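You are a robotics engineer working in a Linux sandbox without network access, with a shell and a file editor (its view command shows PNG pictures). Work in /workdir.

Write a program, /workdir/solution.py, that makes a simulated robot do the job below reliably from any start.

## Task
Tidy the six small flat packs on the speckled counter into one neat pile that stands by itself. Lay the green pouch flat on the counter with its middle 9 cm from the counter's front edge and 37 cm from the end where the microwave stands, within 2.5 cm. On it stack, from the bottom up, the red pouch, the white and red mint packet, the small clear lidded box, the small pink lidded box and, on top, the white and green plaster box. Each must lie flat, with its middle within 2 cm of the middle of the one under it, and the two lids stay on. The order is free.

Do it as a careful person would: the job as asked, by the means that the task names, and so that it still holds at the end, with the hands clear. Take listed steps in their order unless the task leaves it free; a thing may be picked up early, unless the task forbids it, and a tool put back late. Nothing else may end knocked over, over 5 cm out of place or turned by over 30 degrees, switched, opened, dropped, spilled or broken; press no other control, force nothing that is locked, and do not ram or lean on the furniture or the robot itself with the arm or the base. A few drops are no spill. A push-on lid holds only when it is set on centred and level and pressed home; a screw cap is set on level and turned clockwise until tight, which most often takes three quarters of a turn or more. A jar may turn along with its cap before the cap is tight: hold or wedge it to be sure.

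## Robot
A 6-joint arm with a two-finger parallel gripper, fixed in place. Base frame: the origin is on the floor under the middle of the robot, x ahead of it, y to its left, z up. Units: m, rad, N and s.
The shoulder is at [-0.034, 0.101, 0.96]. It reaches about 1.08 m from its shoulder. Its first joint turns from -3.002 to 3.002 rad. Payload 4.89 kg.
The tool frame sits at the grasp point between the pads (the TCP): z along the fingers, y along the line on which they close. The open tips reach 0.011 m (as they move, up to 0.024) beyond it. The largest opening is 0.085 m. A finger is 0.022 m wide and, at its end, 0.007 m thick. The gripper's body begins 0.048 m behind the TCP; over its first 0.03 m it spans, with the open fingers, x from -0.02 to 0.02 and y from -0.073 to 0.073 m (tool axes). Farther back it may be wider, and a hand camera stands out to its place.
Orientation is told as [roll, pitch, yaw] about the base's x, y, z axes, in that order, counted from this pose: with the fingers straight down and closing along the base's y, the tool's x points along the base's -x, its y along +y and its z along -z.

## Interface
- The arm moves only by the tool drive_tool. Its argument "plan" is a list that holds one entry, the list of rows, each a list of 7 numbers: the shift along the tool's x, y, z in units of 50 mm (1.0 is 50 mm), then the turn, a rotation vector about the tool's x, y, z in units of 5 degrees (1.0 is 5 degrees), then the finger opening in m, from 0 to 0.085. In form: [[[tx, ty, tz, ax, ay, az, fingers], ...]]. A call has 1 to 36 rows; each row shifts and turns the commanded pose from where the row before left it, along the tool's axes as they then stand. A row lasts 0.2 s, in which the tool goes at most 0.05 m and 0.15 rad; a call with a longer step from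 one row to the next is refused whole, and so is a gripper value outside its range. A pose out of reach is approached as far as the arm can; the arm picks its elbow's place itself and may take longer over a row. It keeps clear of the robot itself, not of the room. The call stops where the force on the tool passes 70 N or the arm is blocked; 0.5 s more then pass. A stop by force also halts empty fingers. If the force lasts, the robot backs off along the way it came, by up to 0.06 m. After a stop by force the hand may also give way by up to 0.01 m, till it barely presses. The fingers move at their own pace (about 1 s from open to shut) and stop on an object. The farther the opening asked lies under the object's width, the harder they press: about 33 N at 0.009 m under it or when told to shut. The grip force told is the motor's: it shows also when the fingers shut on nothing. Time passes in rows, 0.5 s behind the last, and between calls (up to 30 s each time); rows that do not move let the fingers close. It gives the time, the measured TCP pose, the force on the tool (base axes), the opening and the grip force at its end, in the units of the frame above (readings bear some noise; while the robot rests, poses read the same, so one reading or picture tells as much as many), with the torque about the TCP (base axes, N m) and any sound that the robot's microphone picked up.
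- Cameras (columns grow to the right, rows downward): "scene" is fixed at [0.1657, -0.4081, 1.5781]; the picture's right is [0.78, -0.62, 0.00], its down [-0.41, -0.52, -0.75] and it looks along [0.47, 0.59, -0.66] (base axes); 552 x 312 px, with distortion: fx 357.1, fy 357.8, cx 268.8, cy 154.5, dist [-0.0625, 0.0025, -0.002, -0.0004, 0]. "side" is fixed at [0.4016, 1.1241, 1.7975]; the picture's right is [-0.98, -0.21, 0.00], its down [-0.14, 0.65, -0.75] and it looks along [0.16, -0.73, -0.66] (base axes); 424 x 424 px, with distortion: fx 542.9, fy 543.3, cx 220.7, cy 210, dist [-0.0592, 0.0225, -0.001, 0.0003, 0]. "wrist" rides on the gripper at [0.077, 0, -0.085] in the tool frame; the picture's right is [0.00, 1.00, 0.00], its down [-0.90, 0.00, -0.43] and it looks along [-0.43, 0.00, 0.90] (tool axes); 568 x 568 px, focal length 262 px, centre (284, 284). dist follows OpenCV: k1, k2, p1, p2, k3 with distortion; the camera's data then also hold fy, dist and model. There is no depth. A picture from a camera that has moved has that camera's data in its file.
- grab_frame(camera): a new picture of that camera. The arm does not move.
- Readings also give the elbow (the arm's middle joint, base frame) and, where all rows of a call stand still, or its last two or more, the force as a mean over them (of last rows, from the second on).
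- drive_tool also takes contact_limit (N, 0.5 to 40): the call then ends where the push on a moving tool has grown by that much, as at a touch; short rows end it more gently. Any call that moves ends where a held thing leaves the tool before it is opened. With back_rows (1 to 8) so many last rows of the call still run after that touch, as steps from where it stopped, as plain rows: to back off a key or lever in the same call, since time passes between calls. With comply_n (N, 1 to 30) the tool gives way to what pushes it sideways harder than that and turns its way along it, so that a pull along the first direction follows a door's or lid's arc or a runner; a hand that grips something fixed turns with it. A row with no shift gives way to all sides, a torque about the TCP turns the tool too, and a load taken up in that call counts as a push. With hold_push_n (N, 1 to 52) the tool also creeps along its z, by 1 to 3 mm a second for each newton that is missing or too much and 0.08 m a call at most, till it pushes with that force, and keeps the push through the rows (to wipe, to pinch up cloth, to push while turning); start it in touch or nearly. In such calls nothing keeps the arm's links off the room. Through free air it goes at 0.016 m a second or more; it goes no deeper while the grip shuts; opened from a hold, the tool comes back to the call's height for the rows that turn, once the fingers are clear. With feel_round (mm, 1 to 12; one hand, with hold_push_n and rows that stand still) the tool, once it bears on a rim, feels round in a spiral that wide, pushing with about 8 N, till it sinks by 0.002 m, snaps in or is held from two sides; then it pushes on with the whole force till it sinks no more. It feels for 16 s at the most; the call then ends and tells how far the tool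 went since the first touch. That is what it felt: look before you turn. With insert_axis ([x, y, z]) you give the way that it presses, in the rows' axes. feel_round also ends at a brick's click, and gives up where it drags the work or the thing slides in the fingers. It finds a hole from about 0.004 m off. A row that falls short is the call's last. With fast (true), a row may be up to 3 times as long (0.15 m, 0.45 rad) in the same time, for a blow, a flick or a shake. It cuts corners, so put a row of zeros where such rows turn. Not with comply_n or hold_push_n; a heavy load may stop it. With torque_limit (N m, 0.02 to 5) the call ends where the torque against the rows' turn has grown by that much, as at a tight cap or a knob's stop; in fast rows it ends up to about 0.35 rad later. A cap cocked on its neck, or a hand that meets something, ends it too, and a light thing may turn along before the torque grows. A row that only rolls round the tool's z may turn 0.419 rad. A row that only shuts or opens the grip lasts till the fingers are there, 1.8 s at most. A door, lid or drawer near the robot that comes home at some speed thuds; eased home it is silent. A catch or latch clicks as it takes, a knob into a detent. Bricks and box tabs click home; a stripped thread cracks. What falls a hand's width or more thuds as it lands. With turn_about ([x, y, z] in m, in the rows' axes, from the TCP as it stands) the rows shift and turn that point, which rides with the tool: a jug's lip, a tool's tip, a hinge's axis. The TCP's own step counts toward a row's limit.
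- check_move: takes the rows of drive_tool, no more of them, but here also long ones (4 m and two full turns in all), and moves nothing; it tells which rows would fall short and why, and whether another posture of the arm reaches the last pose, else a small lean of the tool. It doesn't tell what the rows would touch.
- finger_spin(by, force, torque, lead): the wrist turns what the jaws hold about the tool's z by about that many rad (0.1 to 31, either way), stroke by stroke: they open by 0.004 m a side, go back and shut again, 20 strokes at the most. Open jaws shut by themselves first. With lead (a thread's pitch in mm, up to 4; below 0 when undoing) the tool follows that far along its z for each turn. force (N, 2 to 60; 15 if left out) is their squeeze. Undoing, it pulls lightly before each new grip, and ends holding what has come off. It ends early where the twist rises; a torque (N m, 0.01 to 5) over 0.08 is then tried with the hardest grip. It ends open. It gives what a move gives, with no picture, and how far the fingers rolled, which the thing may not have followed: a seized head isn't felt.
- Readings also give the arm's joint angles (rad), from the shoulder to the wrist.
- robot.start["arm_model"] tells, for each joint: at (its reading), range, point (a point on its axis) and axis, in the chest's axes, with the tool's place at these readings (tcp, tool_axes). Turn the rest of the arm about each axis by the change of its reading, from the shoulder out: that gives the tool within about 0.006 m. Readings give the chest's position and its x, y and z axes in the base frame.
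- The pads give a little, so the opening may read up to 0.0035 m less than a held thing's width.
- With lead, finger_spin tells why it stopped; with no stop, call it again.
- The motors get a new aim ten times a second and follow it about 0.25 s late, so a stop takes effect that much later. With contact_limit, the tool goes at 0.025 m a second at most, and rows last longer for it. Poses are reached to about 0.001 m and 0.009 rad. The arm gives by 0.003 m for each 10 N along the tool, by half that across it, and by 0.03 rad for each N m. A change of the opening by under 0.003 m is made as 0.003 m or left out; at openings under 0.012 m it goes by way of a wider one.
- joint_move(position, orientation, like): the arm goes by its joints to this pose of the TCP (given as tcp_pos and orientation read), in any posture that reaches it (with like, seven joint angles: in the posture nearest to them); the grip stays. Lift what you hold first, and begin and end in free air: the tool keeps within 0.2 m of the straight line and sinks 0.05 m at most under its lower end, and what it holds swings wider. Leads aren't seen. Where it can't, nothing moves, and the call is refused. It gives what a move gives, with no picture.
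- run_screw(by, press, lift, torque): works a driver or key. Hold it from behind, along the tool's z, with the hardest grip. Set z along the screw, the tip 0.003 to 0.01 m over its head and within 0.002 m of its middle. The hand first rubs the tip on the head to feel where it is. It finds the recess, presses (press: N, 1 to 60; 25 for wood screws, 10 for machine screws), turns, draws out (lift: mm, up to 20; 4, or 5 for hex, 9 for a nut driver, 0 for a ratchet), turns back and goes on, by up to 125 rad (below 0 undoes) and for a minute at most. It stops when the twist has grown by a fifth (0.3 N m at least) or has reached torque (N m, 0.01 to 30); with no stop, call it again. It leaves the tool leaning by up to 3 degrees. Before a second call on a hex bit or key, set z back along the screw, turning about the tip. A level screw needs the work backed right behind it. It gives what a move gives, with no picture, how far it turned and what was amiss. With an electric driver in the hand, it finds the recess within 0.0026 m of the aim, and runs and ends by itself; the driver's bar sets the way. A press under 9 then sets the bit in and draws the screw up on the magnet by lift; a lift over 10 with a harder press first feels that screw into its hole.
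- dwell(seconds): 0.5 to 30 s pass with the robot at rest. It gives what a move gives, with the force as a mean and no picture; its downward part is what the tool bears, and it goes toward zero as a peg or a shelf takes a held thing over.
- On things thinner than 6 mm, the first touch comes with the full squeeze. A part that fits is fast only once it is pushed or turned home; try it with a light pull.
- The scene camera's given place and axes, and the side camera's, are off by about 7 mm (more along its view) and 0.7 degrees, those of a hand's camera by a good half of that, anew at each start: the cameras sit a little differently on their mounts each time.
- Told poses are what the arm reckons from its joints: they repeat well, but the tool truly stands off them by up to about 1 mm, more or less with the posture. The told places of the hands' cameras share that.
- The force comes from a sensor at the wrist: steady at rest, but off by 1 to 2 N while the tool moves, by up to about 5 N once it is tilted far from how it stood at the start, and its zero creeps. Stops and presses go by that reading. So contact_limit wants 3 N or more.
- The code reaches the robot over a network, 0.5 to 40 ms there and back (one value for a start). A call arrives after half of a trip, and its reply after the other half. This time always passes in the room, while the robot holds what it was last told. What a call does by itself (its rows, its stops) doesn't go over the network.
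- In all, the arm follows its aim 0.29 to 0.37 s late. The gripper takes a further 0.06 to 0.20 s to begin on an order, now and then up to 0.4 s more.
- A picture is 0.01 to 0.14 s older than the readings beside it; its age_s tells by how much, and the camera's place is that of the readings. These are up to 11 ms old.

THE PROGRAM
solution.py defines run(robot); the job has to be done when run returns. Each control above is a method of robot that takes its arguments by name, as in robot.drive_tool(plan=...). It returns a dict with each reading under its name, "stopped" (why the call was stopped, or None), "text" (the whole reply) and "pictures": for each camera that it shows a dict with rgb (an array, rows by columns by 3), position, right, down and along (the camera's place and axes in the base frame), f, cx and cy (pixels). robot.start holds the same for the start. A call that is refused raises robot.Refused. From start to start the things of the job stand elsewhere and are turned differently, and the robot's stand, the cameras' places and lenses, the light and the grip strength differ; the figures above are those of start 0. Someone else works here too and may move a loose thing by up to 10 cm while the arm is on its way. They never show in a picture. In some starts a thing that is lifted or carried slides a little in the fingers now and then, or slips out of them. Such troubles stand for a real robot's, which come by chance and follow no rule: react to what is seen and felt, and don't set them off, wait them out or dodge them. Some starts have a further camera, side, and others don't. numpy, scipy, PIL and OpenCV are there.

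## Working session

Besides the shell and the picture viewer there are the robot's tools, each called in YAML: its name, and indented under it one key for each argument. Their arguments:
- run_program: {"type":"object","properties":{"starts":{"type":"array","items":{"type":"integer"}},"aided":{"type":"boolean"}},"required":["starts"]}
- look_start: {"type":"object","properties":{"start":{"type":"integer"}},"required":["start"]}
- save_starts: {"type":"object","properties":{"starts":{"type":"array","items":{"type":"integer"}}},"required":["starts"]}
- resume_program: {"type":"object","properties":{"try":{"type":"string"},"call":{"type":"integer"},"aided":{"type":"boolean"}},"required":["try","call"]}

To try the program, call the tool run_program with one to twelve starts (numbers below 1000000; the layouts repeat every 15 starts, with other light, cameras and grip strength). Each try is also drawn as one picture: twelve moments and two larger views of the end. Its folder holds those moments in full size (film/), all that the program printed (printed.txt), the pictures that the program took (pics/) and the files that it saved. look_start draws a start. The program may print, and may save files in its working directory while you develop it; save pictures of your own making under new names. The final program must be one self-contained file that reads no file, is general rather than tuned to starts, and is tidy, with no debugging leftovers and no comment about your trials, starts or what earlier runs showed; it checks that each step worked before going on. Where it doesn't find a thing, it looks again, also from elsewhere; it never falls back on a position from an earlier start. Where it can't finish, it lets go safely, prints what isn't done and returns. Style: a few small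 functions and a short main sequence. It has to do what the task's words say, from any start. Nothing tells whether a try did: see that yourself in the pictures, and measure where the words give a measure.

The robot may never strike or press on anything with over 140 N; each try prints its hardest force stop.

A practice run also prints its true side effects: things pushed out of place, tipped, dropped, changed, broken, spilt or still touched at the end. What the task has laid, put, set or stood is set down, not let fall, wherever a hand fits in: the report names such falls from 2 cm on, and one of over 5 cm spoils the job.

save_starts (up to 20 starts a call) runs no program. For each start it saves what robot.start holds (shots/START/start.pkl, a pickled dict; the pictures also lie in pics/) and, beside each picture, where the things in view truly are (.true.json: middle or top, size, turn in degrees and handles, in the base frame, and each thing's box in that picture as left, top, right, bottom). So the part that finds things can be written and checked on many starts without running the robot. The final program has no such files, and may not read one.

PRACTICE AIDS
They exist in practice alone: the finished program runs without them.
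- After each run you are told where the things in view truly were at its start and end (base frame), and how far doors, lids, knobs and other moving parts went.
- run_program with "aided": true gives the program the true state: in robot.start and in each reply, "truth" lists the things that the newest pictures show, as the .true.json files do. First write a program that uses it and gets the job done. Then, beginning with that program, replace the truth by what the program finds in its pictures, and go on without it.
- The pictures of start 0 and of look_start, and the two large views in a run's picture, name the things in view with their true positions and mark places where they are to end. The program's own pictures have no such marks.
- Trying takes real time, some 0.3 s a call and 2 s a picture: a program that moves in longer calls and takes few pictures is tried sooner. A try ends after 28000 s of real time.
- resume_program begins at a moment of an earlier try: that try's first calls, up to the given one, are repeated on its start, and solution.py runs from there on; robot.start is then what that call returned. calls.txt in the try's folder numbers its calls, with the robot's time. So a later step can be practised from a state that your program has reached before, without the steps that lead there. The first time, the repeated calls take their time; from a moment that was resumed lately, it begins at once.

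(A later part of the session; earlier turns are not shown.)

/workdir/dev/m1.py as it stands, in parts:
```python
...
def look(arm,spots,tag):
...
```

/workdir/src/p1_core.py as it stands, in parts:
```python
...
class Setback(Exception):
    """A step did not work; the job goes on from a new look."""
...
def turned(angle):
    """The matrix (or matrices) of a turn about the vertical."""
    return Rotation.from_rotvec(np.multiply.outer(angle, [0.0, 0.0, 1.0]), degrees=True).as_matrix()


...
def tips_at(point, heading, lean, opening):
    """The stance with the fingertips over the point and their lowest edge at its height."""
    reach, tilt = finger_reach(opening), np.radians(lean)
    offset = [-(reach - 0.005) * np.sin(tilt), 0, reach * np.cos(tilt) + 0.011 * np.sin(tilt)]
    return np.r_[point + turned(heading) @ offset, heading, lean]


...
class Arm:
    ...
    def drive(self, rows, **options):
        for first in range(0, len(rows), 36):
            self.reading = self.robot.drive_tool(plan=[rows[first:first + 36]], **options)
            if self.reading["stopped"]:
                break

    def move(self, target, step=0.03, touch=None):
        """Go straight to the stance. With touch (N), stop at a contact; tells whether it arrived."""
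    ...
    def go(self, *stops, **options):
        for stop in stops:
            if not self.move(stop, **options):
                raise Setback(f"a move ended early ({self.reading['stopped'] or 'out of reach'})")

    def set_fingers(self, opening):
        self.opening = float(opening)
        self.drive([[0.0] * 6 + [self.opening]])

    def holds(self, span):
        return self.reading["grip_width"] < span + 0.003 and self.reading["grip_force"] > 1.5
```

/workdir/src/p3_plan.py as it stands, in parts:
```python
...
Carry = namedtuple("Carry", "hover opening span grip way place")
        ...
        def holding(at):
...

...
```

```bash
cd /workdir && cat src/p3_plan.py && cat dev/m1.py
```

```text
# ---------------------------------------------------------------- planning

Carry = namedtuple("Carry", "hover opening span grip way place")
Slide = namedtuple("Slide", "hover opening start end")


def lane(stance):
    """A stance high over the counter's front edge, where the hand can travel and turn freely."""
    return np.r_[0.01, stance[1], 0.17, stance[3:]]


def carry_way(pack, spot, goal, spots):
    """Spots through which a held pack goes: low over the counter, and up only beside the goal."""
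    front = min(spot[0], max(goal[0], PILE[0]))
    floor = [s[2] + p.height for p, s in spots.items()
             if p != pack and np.linalg.norm((s - goal)[:2]) > 0.03
             and min(spot[1], goal[1]) - 0.15 < s[1] < max(spot[1], goal[1]) + 0.15]
    low = max(spot[2] + 0.015, *(top + 0.008 for top in floor), 0)
    high = max(low, goal[2] + 0.015)
    if abs(spot[1] - goal[1]) < 0.13:
        low = high
    beside = np.clip(spot[1], goal[1] - 0.13, goal[1] + 0.13)
    return np.array([[spot[0], spot[1], low, spot[3]], [front, spot[1], low, spot[3]],
                     [front, spot[1], low, goal[3]], [front, beside, low, goal[3]],
                     [front, beside, high, goal[3]], [goal[0], goal[1], high, goal[3]], goal])


def grasps(pack, spot):
    """Ways to pinch a pack, the plainest first: its outline along the hand, heading, lean, offset."""
    outlines = [(pack, 0), (pack._replace(length=pack.width, width=pack.length), 90)]
    leans = (5, 15) if pack.height < 0.01 else (5, 15, 25)
    ways = [(lean + 1000 * back + abs(heading) / 10 + turn / 2, outline, heading, lean, back)
            for (outline, turn), lean, back in product(outlines, leans, (0, 0.008, 0.016, 0.024))
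            for heading in wrap(spot[3] + turn) + np.array([-180, 0, 180])
            if outline.width < OPEN - 0.005 and abs(heading) < 110 and back < outline.length / 4]
    return [way[1:] for way in sorted(ways)]


def plan_carry(arm, pack, spot, goal, spots):
    """The first grasp with which the pack gets from its spot to the goal without touching anything."""
    boxes = obstacles(spots, but=pack)
    for (outline, heading, lean, back), play in product(grasps(pack, spot), (0.02, 0.012)):
        def holding(at):
            tips = at[:3] + turned(at[3]) @ [-back, 0, max(0.0015, pack.height - 0.015)]
            return tips_at(tips, at[3], lean, outline.width - pack.squeeze / 2)

        start, opening = np.r_[spot[:3], heading], min(outline.width + play, OPEN)
        grip, place = holding(start), holding(goal)
        hover = backed_off(grip, 0.06)
        if arm.clearance([grip], opening, boxes) < MARGIN:
            continue
        way = carry_way(pack, start, goal, spots)
        stances = [holding(at) for at in way]
        if (arm.clearance([lane(hover), hover, grip], opening, boxes) > MARGIN
                and arm.clearance([place, backed_off(place, 0.06)], opening, boxes) > MARGIN
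                and arm.clearance([grip, *stances], outline.width, boxes) > MARGIN
                and gap(pack_balls(outline, between([start, *way])), boxes) > MARGIN / 2):
            return Carry(hover, opening, outline.width, grip, stances[:-1], place)
    return None


def presses(arm, pack, spot, boxes):
    """Ways in which two fingertips can press on a pack, the plainest first: (opening, stance)."""
    ways = product((0, 20, -20, 40, -40, 60, -60), (10, 20, 30, 40, 48, 55), (0, 0.008, 0.016, 0.024),
                   (pack.width - 0.02, 0.02))
    found = []
    for heading, lean, back, opening in sorted(ways, key=lambda w: abs(w[0]) / 2 + w[1] + 1000 * (w[2] - w[3])):
        tips = np.array([[-back, side * (opening / 2 + 0.004), 0] for side in (-1, 1)])
        on_top = (abs(tips @ turned(spot[3] - heading)) < pack.half - [0.006, 0.005, 0]).all()
        start = tips_at(spot[:3] + turned(heading) @ [-back, 0, pack.height], heading, lean, opening)
        hover = backed_off(start, 0.05)
        if on_top and all(arm.clearance(way, opening, boxes) > MARGIN
                          for way in ([start], [lane(hover), hover, start])):
            found.append((opening, start))
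    return found[:12]


def plan_slide(arm, pack, spot, goal, spots):
    """The shortest slide after which the pack can be carried, even if it lags behind the fingers."""
    boxes = obstacles(spots, but=pack)
    room = min(MARGIN, gap(pack_balls(pack, spot[None]), boxes) - 0.001)
    starts = presses(arm, pack, spot, boxes)
    shifts = np.array(list(product(np.arange(-0.21, 0.07, 0.03), np.arange(-0.12, 0.13, 0.03), [0],
                                   (0, 25, -25, 50, -50))))
    for shift in shifts[np.argsort(np.hypot(shifts[:, 0], 1.5 * shifts[:, 1]) + abs(shifts[:, 3]) / 300)]:
        end = spot + shift
        if not (starts and 0.045 < end[0] < max(spot[0], 0.11) and end[1] < -0.04
                and gap(pack_balls(pack, between([spot, end])), boxes) > room
                and all(plan_carry(arm, pack, at, goal, spots) for at in (spot + 0.7 * shift, end))):
            continue
        for opening, start in starts:
            stop = np.r_[end[:3] + turned(shift[3]) @ (start - np.r_[spot, 0])[:3], start[3] + shift[3], start[4]]
            leave = backed_off(stop, 0.05)
            if arm.clearance([start, stop, leave, lane(leave)], opening, boxes) > MARGIN:
                return Slide(backed_off(start, 0.05), opening, start, stop)
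    return None

import pickle
np.set_printoptions(precision=4,suppress=True,linewidth=200)
SHOTS=[]
def truth_spots(things,origin):
    out={}
    for t in things:
        if 'size' not in t or 'centre' not in t: continue
        c=np.array(t['centre'])-origin; n=t['name']
        pack={'kelp pouch':GREEN,'chilli pouch':RED,'mint packet':MINT,'plaster box':PLASTER}.get(n)
        if pack: out[pack]=np.r_[c[:2],max(0,round(c[2]-pack.height/2-0.0002,3)),wrap(t['yaw']+90)]
        if n=='food box lid':
            pack=CLEAR if t['size'][0]>0.088 else PINK
            out[pack]=np.r_[c[:2],max(0,round(c[2]+0.004-pack.height,3)),wrap(t['yaw'])]
        if t.get('tilt',0)>2: print('   TILT',t)
    return out
def things(r):
    t=r['truth']; return t['things'] if isinstance(t,dict) else t
def look(arm,spots,tag):
    arm.drive([[0.]*6+[arm.opening]])
    r=arm.robot.grab_frame(camera='wrist'); seen=truth_spots(things(r),arm.origin)
    pic=dict(r['pictures']['wrist']); pic['rgb']=cv2.imencode('.png',pic['rgb'])[1]
    pic.update(tag=tag,stance=arm.stance,opening=arm.reading['grip_width'],origin=arm.origin,truth={p.name:s for p,s in seen.items()},things=things(r),tcp=arm.reading['tcp_pos'],ori=arm.reading['orientation'])
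    SHOTS.append(pic)
    for p,s in seen.items():
        if p in spots and tag[0] not in('held','placed','slid','held2') and np.linalg.norm((spots[p]-s)[:2])>0.004: print('   MOVED',p.name,spots[p],s,tag,arm.reading['t'])
        if not tag[0].startswith('held'): spots[p]=s
    return seen
def travel(arm,target,opening,spots):
    if abs(opening-arm.opening)>0.001: arm.opening=opening
    here=arm.stance
    near=np.linalg.norm((here-target)[:3])<0.03
    if arm.clearance([here,target],opening,obstacles(spots))>(0.002 if near else 0.02): arm.go(target)
    else: arm.go(lane(here),lane(target),target)
    arm.set_fingers(opening)
def survey(arm,spots):
    for y in (-0.15,-0.37,-0.58,-0.76):
        travel(arm,np.array([0.05,y,0.2,0,25]),OPEN,spots); look(arm,spots,('survey',))
def slide(arm,plan):
    arm.go(backed_off(plan.start,0.006),touch=8)
    if arm.move(shifted(plan.start,z=-0.005),step=0.0008,touch=4): raise Setback('no touch')
    depth=arm.stance[2]-plan.start[2]
    arm.go(shifted(plan.start,z=depth-0.0012))
    print('   press depth',round(depth,4),arm.reading['force'])
    arm.go(shifted(plan.end,z=depth-0.0012),step=0.005,touch=12)
    print('   slid',arm.reading['force'])
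    arm.go(shifted(plan.end,z=0.005),backed_off(plan.end,0.05))
def carry(arm,pack,plan,spots):
    arm.go(backed_off(plan.grip,pack.height*0.5+0.008),touch=8)
    arm.go(plan.grip,step=0.003,touch=5)
    print('   at grip',(arm.stance-plan.grip),arm.reading['force'])
    arm.set_fingers(plan.span-pack.squeeze); arm.drive([[0.]*6+[arm.opening]]*2)
    print('   gripped',arm.reading['grip_width'],arm.reading['grip_force'],arm.reading['force'])
    if not arm.holds(plan.span): raise Setback('no grip')
    for i,st in enumerate(plan.way):
        if np.abs((st-arm.stance)*[1,1,1,.002,.002]).max()<0.002: continue
        arm.go(st,step=0.02 if i else 0.005)
        if not arm.holds(plan.span): raise Setback('lost')
        if i in(0,len(plan.way)-1):
            s=look(arm,spots,('held' if i==0 else 'held2',pack.name)).get(pack)
            if s is not None: print('   in hand',((s[:3]-arm.stance[:3])@turned(arm.stance[3])*1000).round(1),round(wrap(s[3]-arm.stance[3]),1),arm.reading['grip_width'],arm.reading['grip_force'])
    if arm.move(shifted(plan.place,z=-0.005),step=0.001,touch=4): raise Setback('no touch')
    print('   set down',(arm.stance-plan.place),arm.reading['force'],arm.reading['stopped'][:60])
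    arm.set_fingers(plan.opening)
    arm.go(backed_off(plan.place,0.06),step=0.015)
def run(robot):
    arm=Arm(robot); spots={}
    p=truth_spots(things(robot.start),np.array([0,0,.85]))[PINK]
    arm.origin=np.array([p[0]-0.07,p[1]+0.8,0.85])
    try:
        s=shifted(arm.stance,z=0.03); s[3:]=0,20
        arm.go(s); look(arm,spots,('first',)); arm.go(shifted(s,y=0.05)); look(arm,spots,('second',))
        y=arm.stance[1]
        while True:
            arm.go(np.array([0.06,y,0.25,0,0])); look(arm,spots,('walk',))
            if y>-0.2: break
            y+=0.25
        arm.go(np.array([0.07,-0.15,0.2,0,0])); look(arm,spots,('corner',))
        arm.go(np.array([0.03,-0.15,0.14,-70,10])); look(arm,spots,('turn',))
        arm.go(np.array([0.03,-0.25,0.14,70,10])); look(arm,spots,('turn',))
        survey(arm,spots)
        level=0; z=0
        for attempt in range(13):
            if level==6: break
            pack=PACKS[level]; goal=np.r_[PILE,sum(p.height for p in PACKS[:level]),0]
            try:
                for again in range(3):
                    spot=spots[pack]
                    plan=plan_carry(arm,pack,spot,goal,spots) or plan_slide(arm,pack,spot,goal,spots)
                    print(pack.name,spot,type(plan).__name__,plan and plan.hover,'t',arm.reading['t'])
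                    travel(arm,plan.hover,plan.opening,spots)
                    if again and np.linalg.norm((spot-old)[:2])<0.004: break
                    old=spot
                    look(arm,spots,('hover',pack.name))
                if isinstance(plan,Slide):
                    slide(arm,plan); look(arm,spots,('slid',pack.name)); print('   lag',spots[pack]-spot-(plan.end-plan.start)[:4])
                else:
                    carry(arm,pack,plan,spots); look(arm,spots,('placed',pack.name)); print('   placed',spots[pack]-goal)
                    if np.linalg.norm((spots[pack]-goal)[:3])<0.008: level+=1
            except Setback as e:
                print('SETBACK',e,arm.reading['text'].split('\n')[0],arm.stance,arm.reading['grip_width'])
                arm.set_fingers(OPEN); arm.move(backed_off(arm.stance,0.05)); look(arm,spots,('setback',pack.name)); survey(arm,spots)
        travel(arm,np.array([0.03,-0.37,0.2,0,25]),OPEN,spots); look(arm,spots,('end',))
        print('LEVEL',level)
    finally:
        pickle.dump(SHOTS,open('shots.pkl','wb'))
```

```bash
cd /workdir && cat dev/cal0.py && cat dev/m2.py && cat dev/plantest.py && cat dev/sheet.py && ls runs shots
```

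```text
import numpy as np,cv2,pickle,sys
from scipy.spatial.transform import Rotation as Rot
from scipy.optimize import least_squares
def cam(pic,c=np.zeros(6)):
    A=np.array([pic['right'],pic['down'],pic['along']]).T
    A=Rot.from_matrix(A).as_matrix()
    return np.array(pic['position'])+A@c[:3], A@Rot.from_rotvec(c[3:6]).as_matrix()
def proj(pic,P,c):
    o,A=cam(pic,c); q=(np.asarray(P)-o)@A
    return q[...,:2]/q[...,2:]*pic['f']+[pic['cx']-OFF,pic['cy']-OFF]
OFF=0.5
def ray(pic,uv,c):
    o,A=cam(pic,c); uv=np.asarray(uv,float)
    d=np.concatenate([(uv-[pic['cx']-OFF,pic['cy']-OFF])/pic['f'],np.ones(uv.shape[:-1]+(1,))],-1)@A.T
    return o,d
def onplane(pic,uv,z,c):
    o,d=ray(pic,uv,c); return o+d*((z-o[2])/d[...,2:])
def ortho(pic,x0,x1,y0,y1,z,c,res=0.001):
    X,Y=np.meshgrid(np.arange(x0,x1,res),np.arange(y0,y1,res),indexing='ij')
    P=np.stack([X,Y,np.full_like(X,z)],-1); uv=proj(pic,P,c).astype(np.float32)
    o,A=cam(pic,c)
    ok=((P-o)@A[:,2]>0.02)&(uv[...,0]>1)&(uv[...,0]<566)&(uv[...,1]>1)&(uv[...,1]<325)
    return cv2.remap(pic['rgb'],uv[...,0],uv[...,1],cv2.INTER_LINEAR),ok
def matches(a,b,box,z,c):
    (A,ma),(B,mb)=ortho(a,*box,z,c),ortho(b,*box,z,c)
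    A=cv2.GaussianBlur(A.mean(2).astype(np.float32),(0,0),1);B=cv2.GaussianBlur(B.mean(2).astype(np.float32),(0,0),1)
    out=[];r=14;s=16
    for i in range(r+s,A.shape[0]-r-s,12):
        for j in range(r+s,A.shape[1]-r-s,12):
            if not(ma[i-r:i+r+1,j-r:j+r+1].all() and mb[i-r:i+r+1,j-r:j+r+1].all()): continue
            m=cv2.matchTemplate(B[i-r-s:i+r+s+1,j-r-s:j+r+s+1],A[i-r:i+r+1,j-r:j+r+1],cv2.TM_CCOEFF_NORMED)
            _,v,_,(u,w)=cv2.minMaxLoc(m)
            if v<0.8 or min(u,w)==0 or max(u,w)==2*s: continue
            if np.sort(m.ravel())[-60]>v-0.2: continue
            du=0.5*(m[w,u-1]-m[w,u+1])/(m[w,u-1]-2*v+m[w,u+1]); dw=0.5*(m[w-1,u]-m[w+1,u])/(m[w-1,u]-2*v+m[w+1,u])
            out.append([proj(a,[box[0]+i*.001,box[2]+j*.001,z],c),proj(b,[box[0]+(i+w+dw-s)*.001,box[2]+(j+u+du-s)*.001,z],c)])
    return np.array(out).reshape(-1,2,2)
def calibrate(S,box,z=0.85,fixz=False):
    x=np.r_[np.zeros(6),z]
    for it in range(2):
        M=[(a,b,matches(a,b,box,x[6],x[:6])) for i,a in enumerate(S) for b in S[:i]]
        M=[m for m in M if len(m[2])>5]
        def f(x):
            return np.concatenate([((onplane(a,m[:,0],x[6],x)-onplane(b,m[:,1],x[6],x))[:,:2]*1000).ravel() for a,b,m in M]+[x[:3]/0.004,x[3:6]/0.007,[(x[6]-z)*(1e6 if fixz else 0)]])
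        r=least_squares(f,x,loss='soft_l1',f_scale=0.5,x_scale=0.001); x=r.x
        print(len(M),len(r.fun),'mm',(x[:3]*1000).round(2),'deg',np.degrees(x[3:6]).round(3),'z',x[6].round(5),'med',np.median(abs(r.fun)).round(3))
    return x
if __name__=='__main__':
    S=pickle.load(open('runs/002_start0/shots.pkl','rb'))
    x=calibrate(S,(0.53,0.85,-0.35,0.62))
    np.save('dev/c0.npy',x)
    sys.path.insert(0,'dev'); from sheet import sheet
    ims=[]
    for s in S[:5]:
        im,ok=ortho(s,0.5,0.9,-0.4,0.7,0.85,x[:6]); ims.append(im[:,:,::-1]*ok[...,None])
    sheet(ims[1:4],1,'v/a.png')

import pickle
np.set_printoptions(precision=4,suppress=True,linewidth=200)
SHOTS=[]
def truth_spots(things,origin):
    out={}
    for t in things:
        if 'size' not in t or 'centre' not in t: continue
        c=np.array(t['centre'])-origin; n=t['name']
        pack={'kelp pouch':GREEN,'chilli pouch':RED,'mint packet':MINT,'plaster box':PLASTER}.get(n)
        if pack: out[pack]=np.r_[c[:2],max(0,round(c[2]-pack.height/2-0.0002,3)),wrap(t['yaw']+90)]
        if n=='food box lid':
            pack=CLEAR if t['size'][0]>0.088 else PINK
            out[pack]=np.r_[c[:2],max(0,round(c[2]+0.004-pack.height,3)),wrap(t['yaw'])]
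        if t.get('tilt',0)>2: print('   TILT',t)
    return out
def things(r):
    t=r['truth']; return t['things'] if isinstance(t,dict) else t
def look(arm,spots,tag):
    arm.drive([[0.]*6+[arm.opening]])
    r=arm.robot.grab_frame(camera='wrist'); seen=truth_spots(things(r),arm.origin)
    pic=dict(r['pictures']['wrist']); pic['rgb']=cv2.imencode('.png',pic['rgb'])[1]
    pic.update(tag=tag,stance=arm.stance,opening=arm.reading['grip_width'],origin=arm.origin,truth={p.name:s for p,s in seen.items()},things=things(r),tcp=arm.reading['tcp_pos'],ori=arm.reading['orientation'])
    SHOTS.append(pic)
    for p,s in seen.items():
        if p in spots and tag[0] not in('held','placed','slid','held2') and np.linalg.norm((spots[p]-s)[:2])>0.004: print('   MOVED',p.name,spots[p],s,tag,arm.reading['t'])
        if not tag[0].startswith('held'): spots[p]=s
    return seen
def travel(arm,target,opening,spots):
    if abs(opening-arm.opening)>0.001: arm.opening=opening
    here=arm.stance
    near=np.linalg.norm((here-target)[:3])<0.03
    if arm.clearance([here,target],opening,obstacles(spots))>(0.002 if near else 0.02): arm.go(target)
    else: arm.go(lane(here),lane(target),target)
    arm.set_fingers(opening)
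def survey(arm,spots):
    for y in (-0.15,-0.37,-0.58,-0.76):
        travel(arm,np.array([0.05,y,0.2,0,25]),OPEN,spots); look(arm,spots,('survey',))
def slide(arm,plan):
    arm.go(backed_off(plan.start,0.006),touch=8)
    if arm.move(shifted(plan.start,z=-0.005),step=0.0008,touch=4): raise Setback('no touch')
    depth=arm.stance[2]-plan.start[2]
    arm.go(shifted(plan.start,z=depth-0.0012))
    print('   press depth',round(depth,4),arm.reading['force'])
    arm.go(shifted(plan.end,z=depth-0.0012),step=0.005,touch=12)
    print('   slid',arm.reading['force'])
    arm.go(shifted(plan.end,z=0.005),backed_off(plan.end,0.05))
def carry(arm,pack,plan,spots):
    arm.go(backed_off(plan.grip,pack.height*0.5+0.008),touch=8)
    arm.go(plan.grip,step=0.003,touch=5)
    print('   at grip',(arm.stance-plan.grip),arm.reading['force'])
    arm.set_fingers(plan.span-pack.squeeze); arm.drive([[0.]*6+[arm.opening]]*2)
    print('   gripped',arm.reading['grip_width'],arm.reading['grip_force'],arm.reading['force'])
    if not arm.holds(plan.span): raise Setback('no grip')
    for i,st in enumerate(plan.way):
        if np.abs((st-arm.stance)*[1,1,1,.002,.002]).max()<0.002: continue
        arm.go(st,step=0.02 if i else 0.005)
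        if not arm.holds(plan.span): raise Setback('lost')
        if i in(0,len(plan.way)-1):
            s=look(arm,spots,('held' if i==0 else 'held2',pack.name)).get(pack)
            if s is not None: print('   in hand',((s[:3]-arm.stance[:3])@turned(arm.stance[3])*1000).round(1),round(wrap(s[3]-arm.stance[3]),1),arm.reading['grip_width'],arm.reading['grip_force'])
    if arm.move(shifted(plan.place,z=-0.005),step=0.001,touch=4): raise Setback('no touch')
    print('   set down',(arm.stance-plan.place),arm.reading['force'],arm.reading['stopped'][:60])
    arm.set_fingers(plan.opening)
    arm.go(backed_off(plan.place,0.06),step=0.015)

def run(robot):
    arm=Arm(robot); spots={}
    p=truth_spots(things(robot.start),np.array([0,0,.85]))[PINK]
    arm.origin=np.array([p[0]-0.07,p[1]+0.8,0.85])
    pack=RED; spot=np.array([0.068,-0.198,0,-90])
    arm.go(lane(arm.stance),np.array([0.068,-0.198,0.07,-90,5]))
    rd=lambda:(arm.reading['grip_width'],arm.reading['grip_force'],arm.reading['force'][2])
    for lean in (5,15):
      for tip,sq,rise in ((2.6,9,0),(2.6,6,0),(3.6,6,0),(1.6,6,0),(1,6,1),(1,9,1),(2,6,1),(2,9,1),(3,6,1),(3,4,1)):
        spot=look(arm,spots,('x',)).get(pack) if rise==0 or tip==2 else spot
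        g=tips_at(spot[:3]+[0,0,tip/1000],-90,lean,0.075)
        arm.go(shifted(g,z=0.015)); arm.go(g,step=0.004); arm.move(g)
        e=(arm.stance-g)[2]*1000
        if rise:
            arm.set_fingers(0.075); arm.opening=0.075-sq/1000; g=tips_at(spot[:3]+[0,0,tip/1000],-90,lean,arm.opening); arm.move(g)
        else: arm.set_fingers(0.075-sq/1000)
        arm.drive([[0.]*6+[arm.opening]]*2); a=rd()
        ok=arm.move(shifted(g,z=0.008),step=0.004); b=rd()
        if ok: ok=arm.move(shifted(g,z=0.008,y=0.06)) and arm.move(shifted(g,z=0.008))
        print(lean,tip,sq,rise,'zerr',round(e,1),a,ok,b,rd())
        arm.move(g,step=0.004,touch=4); arm.set_fingers(OPEN); arm.go(shifted(g,z=0.04))
import json,pickle,glob,time,sys
exec(open('src/p1_core.py').read()+open('src/p3_plan.py').read())
np.set_printoptions(precision=3,suppress=True,linewidth=200)
def truth_spots(things,origin):
    out={}
    for t in things:
        if 'size' not in t or 'centre' not in t: continue
        c=np.array(t['centre'])-origin; n=t['name']
        pack={'kelp pouch':GREEN,'chilli pouch':RED,'mint packet':MINT,'plaster box':PLASTER}.get(n)
        if pack: out[pack]=np.r_[c[:2],max(0,round(c[2]-pack.height/2,3)),wrap(t['yaw']+90)]
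        if n=='food box lid':
            pack=CLEAR if t['size'][0]>0.088 else PINK
            out[pack]=np.r_[c[:2],max(0,round(c[2]+0.004-pack.height,3)),wrap(t['yaw'])]
    return out
class R: pass
def load(s):
    r=R(); r.start=pickle.load(open(f'shots/{s}/start.pkl','rb'))
    things=[t for f in glob.glob(f'shots/{s}/pics/*.true.json') for t in json.load(open(f))['things']]
    p=truth_spots(things,np.array([0,0,.85]))[PINK]
    arm=Arm(r); arm.origin=np.array([p[0]-0.07,p[1]+0.8,0.85])
    return arm,truth_spots(things,arm.origin)
if __name__=='__main__':
  for s in range(15):
    arm,spots=load(s); z=0; print('start',s,arm.origin)
    for pack in PACKS:
        goal=np.r_[PILE,z,0]; t=time.time()
        p=plan_carry(arm,pack,spots[pack],goal,spots) or plan_slide(arm,pack,spots[pack],goal,spots)
        if p is None or isinstance(p,Slide) or p.grip[4]>5: print('  ',pack.name,spots[pack],type(p).__name__,p and ((p.start,p.end-p.start) if isinstance(p,Slide) else (p.grip,p.span)),round(time.time()-t,2))
        spots[pack]=goal; z+=pack.height
import cv2,numpy as np,sys,pickle
def sheet(ims,cols,path,scale=1):
    h=max(i.shape[0] for i in ims); w=max(i.shape[1] for i in ims)
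    ims=[np.pad(i,((0,h-i.shape[0]),(0,w-i.shape[1]),(0,0))) for i in ims]
    while len(ims)%cols: ims.append(np.zeros_like(ims[0]))
    o=np.vstack([np.hstack(ims[i:i+cols]) for i in range(0,len(ims),cols)])
    if scale!=1: o=cv2.resize(o,None,fx=scale,fy=scale,interpolation=cv2.INTER_AREA if scale<1 else cv2.INTER_CUBIC)
    cv2.imwrite(path,o)
runs:
002_start0
003_start0
004_start13
005_start1
006_start4
007_start1
008_start4
009_start1
010_start4

shots:
0
1
10
11
12
13
14
2
3
4
5
6
7
8
9
```

```bash
cd /workdir && python - <<'E'
s=open('src/p3_plan.py').read()
s=s.replace('"hover opening span grip way place"','"hover opening span grip squeeze way place"')
s=s.replace('''        def holding(at):
            tips = at[:3] + turned(at[3]) @ [-back, 0, max(0.0015, pack.height - 0.015)]
            return tips_at(tips, at[3], lean, outline.width - pack.squeeze / 2)
''','''        def holding(at, squeeze=pack.squeeze):
            tips = at[:3] + turned(at[3]) @ [-back, 0, max(0.001, pack.height - 0.015)]
            return tips_at(tips, at[3], lean, outline.width - squeeze)
''')
s=s.replace("grip, place = holding(start), holding(goal)","grip, place = holding(start, 0), holding(goal)")
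s=s.replace("Carry(hover, opening, outline.width, grip, stances[:-1], place)","Carry(hover, opening, outline.width, grip, holding(start), stances[:-1], place)")
open('src/p3_plan.py','w').write(s)
m=open('dev/m1.py').read()
m=m.replace('''    arm.go(plan.grip,step=0.003,touch=5)
''','''    arm.go(plan.grip,step=0.003,touch=5); arm.move(plan.grip)
''')
m=m.replace("arm.set_fingers(plan.span-pack.squeeze); arm.drive([[0.]*6+[arm.opening]]*2)","arm.set_fingers(plan.span); arm.opening=plan.span-pack.squeeze; arm.move(plan.squeeze); arm.drive([[0.]*6+[arm.opening]]*2)")
m=m.replace("SHOTS=[]","""SHOTS=[]
LOG=open('log.txt','w'); say=print
def print(*a):
    say(*a,file=LOG); LOG.flush()
    if str(a[0]).strip().split()[0] in('MOVED','SETBACK','LEVEL'): say(*a)""")
m=m.replace("arm.go(st,step=0.02 if i else 0.005)","arm.go(st,step=0.02 if i else 0.005); print('    leg',i,arm.reading['t'],arm.reading['grip_width'],arm.reading['grip_force'])")
m=m.replace("            if s is not None: print('   in hand'","            if s is not None: print('   in hand'")
m=m.replace("""        if not arm.holds(plan.span): raise Setback('lost')
        if i in(0,len(plan.way)-1):
            s=look(arm,spots,('held' if i==0 else 'held2',pack.name))""","""        if not arm.holds(plan.span): raise Setback('lost')
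        if i in(0,3,len(plan.way)-1):
            s=look(arm,spots,('held' if i==0 else 'held1' if i==3 else 'held2',pack.name))""")
m=m.replace("not in('held','placed','slid','held2')","not in('placed','slid') and not(tag[0].startswith('held') and tag[1]==p.name)")
m=m.replace("if not tag[0].startswith('held'): spots[p]=s","if not(tag[0].startswith('held') and tag[1]==p.name): spots[p]=s")
open('dev/m1.py','w').write(m)
E
cat src/p1_core.py src/p3_plan.py dev/m1.py > solution.py; python dev/plantest.py | tail -40
```

```text
   red pouch [  0.103  -0.243   0.    -90.   ] Slide (array([ 0.1  , -0.243,  0.028,  0.   , 10.   ]), array([-0.03,  0.  ,  0.  ,  0.  ,  0.  ])) 0.27
start 1 [0.6  0.6  0.85]
   red pouch [  0.108  -0.248   0.    -90.   ] Slide (array([ 0.105, -0.248,  0.028,  0.   , 10.   ]), array([-0.03,  0.  ,  0.  ,  0.  ,  0.  ])) 0.28
   mint packet [ 0.141 -0.486  0.     0.   ] Slide (array([ 0.132, -0.486,  0.033,  0.   , 30.   ]), array([-0.03,  0.  ,  0.  ,  0.  ,  0.  ])) 0.19
   plaster box [  0.231  -0.721   0.    -25.   ] Slide (array([ 0.192, -0.721,  0.04 ,  0.   , 55.   ]), array([-0.03,  0.03,  0.  ,  0.  ,  0.  ])) 0.12
start 2 [0.55 0.6  0.85]
   mint packet [ 0.092 -0.586  0.     0.   ] Slide (array([ 0.089, -0.586,  0.032,  0.   , 10.   ]), array([0.  , 0.03, 0.  , 0.  , 0.  ])) 0.19
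   plaster box [ 0.121 -0.469  0.     3.   ] Slide (array([ 0.115, -0.471,  0.043, 20.   , 20.   ]), array([-0.03, -0.03,  0.  ,  0.  ,  0.  ])) 0.13
start 3 [0.55 0.55 0.85]
   green pouch [  0.109  -0.091   0.    -90.   ] Slide (array([ 0.106, -0.091,  0.028,  0.   , 10.   ]), array([-0.03,  0.  ,  0.  ,  0.  ,  0.  ])) 0.26
   mint packet [ 0.047 -0.575  0.     0.   ] Slide (array([ 0.044, -0.575,  0.032,  0.   , 10.   ]), array([0.  , 0.03, 0.  , 0.  , 0.  ])) 0.2
start 4 [0.65 0.6  0.85]
start 5 [0.65 0.55 0.85]
   mint packet [ 0.176 -0.713  0.     0.   ] Carry (array([ 0.164, -0.713,  0.022,  0.   , 15.   ]), 0.06) 0.01
   plaster box [ 0.227 -0.603  0.    63.   ] Slide (array([ 0.224, -0.603,  0.042,  0.   , 10.   ]), array([-0.03,  0.  ,  0.  ,  0.  ,  0.  ])) 0.16
start 6 [0.55 0.6  0.85]
   plaster box [  0.229  -0.716   0.    -28.   ] Slide (array([  0.204,  -0.695,   0.044, -40.   ,  30.   ]), array([-0.03,  0.03,  0.  ,  0.  ,  0.  ])) 0.11
start 7 [0.6  0.6  0.85]
   green pouch [  0.127  -0.055   0.    -90.   ] Slide (array([ 0.124, -0.055,  0.028,  0.   , 10.   ]), array([-0.06,  0.  ,  0.  ,  0.  ,  0.  ])) 0.27
   red pouch [  0.114  -0.249   0.    -90.   ] Slide (array([ 0.111, -0.249,  0.028,  0.   , 10.   ]), array([-0.03,  0.  ,  0.  ,  0.  ,  0.  ])) 0.24
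   plaster box [  0.208  -0.722   0.    -17.   ] Slide (array([  0.197,  -0.718,   0.042, -20.   ,  40.   ]), array([-0.03,  0.  ,  0.  ,  0.  ,  0.  ])) 0.15
start 8 [0.6  0.6  0.85]
   green pouch [  0.107  -0.053   0.    -90.   ] Slide (array([ 0.104, -0.053,  0.028,  0.   , 10.   ]), array([-0.03,  0.  ,  0.  ,  0.  ,  0.  ])) 0.24
   plaster box [  0.228  -0.609   0.    -11.   ] Slide (array([ 0.222, -0.609,  0.043,  0.   , 20.   ]), array([-0.03,  0.  ,  0.  ,  0.  ,  0.  ])) 0.28
start 9 [0.6  0.6  0.85]
   red pouch [  0.116  -0.207   0.    -90.   ] Slide (array([ 0.113, -0.207,  0.028,  0.   , 10.   ]), array([-0.03,  0.  ,  0.  ,  0.  ,  0.  ])) 0.26
start 10 [0.4  0.8  0.85]
   green pouch [  0.08  -0.08   0.   -90.  ] Slide (array([ 0.077, -0.08 ,  0.028,  0.   , 10.   ]), array([-0.03,  0.  ,  0.  ,  0.  ,  0.  ])) 0.22
   red pouch [  0.115  -0.21    0.    -90.   ] Slide (array([ 0.11 , -0.21 ,  0.029,  0.   , 20.   ]), array([-0.03,  0.  ,  0.  ,  0.  ,  0.  ])) 0.21
   plaster box [ 0.25  -0.563  0.    62.   ] Slide (array([ 0.232, -0.57 ,  0.042, 20.   , 40.   ]), array([-0.06, -0.03,  0.  ,  0.  ,  0.  ])) 0.27
start 11 [0.6  0.6  0.85]
   plaster box [ 0.205 -0.576  0.    16.   ] Carry (array([ 0.199, -0.578,  0.025, 16.   , 25.   ]), 0.06) 0.01
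start 12 [0.6  0.6  0.85]
   green pouch [  0.15   -0.047   0.    -90.   ] Slide (array([ 0.145, -0.047,  0.029,  0.   , 20.   ]), array([-0.09,  0.  ,  0.  ,  0.  ,  0.  ])) 0.24
   red pouch [  0.116  -0.203   0.    -90.   ] Slide (array([ 0.113, -0.203,  0.028,  0.   , 10.   ]), array([-0.03,  0.  ,  0.  ,  0.  ,  0.  ])) 0.27
start 13 [0.6  0.55 0.85]
   plaster box [  0.229  -0.571   0.    -90.   ] Slide (array([ 0.221, -0.578,  0.042, 40.   , 10.   ]), array([-0.03,  0.  ,  0.  ,  0.  ,  0.  ])) 0.16
start 14 [0.6  0.55 0.85]
   red pouch [  0.13   -0.247   0.    -90.   ] Slide (array([ 0.127, -0.247,  0.028,  0.   , 10.   ]), array([-0.06,  0.  ,  0.  ,  0.  ,  0.  ])) 0.3
   plaster box [  0.195  -0.793   0.    -33.   ] Slide (array([ 0.181, -0.793,  0.043,  0.   , 20.   ]), array([-0.03,  0.  ,  0.  ,  0.  ,  0.  ])) 0.17
```

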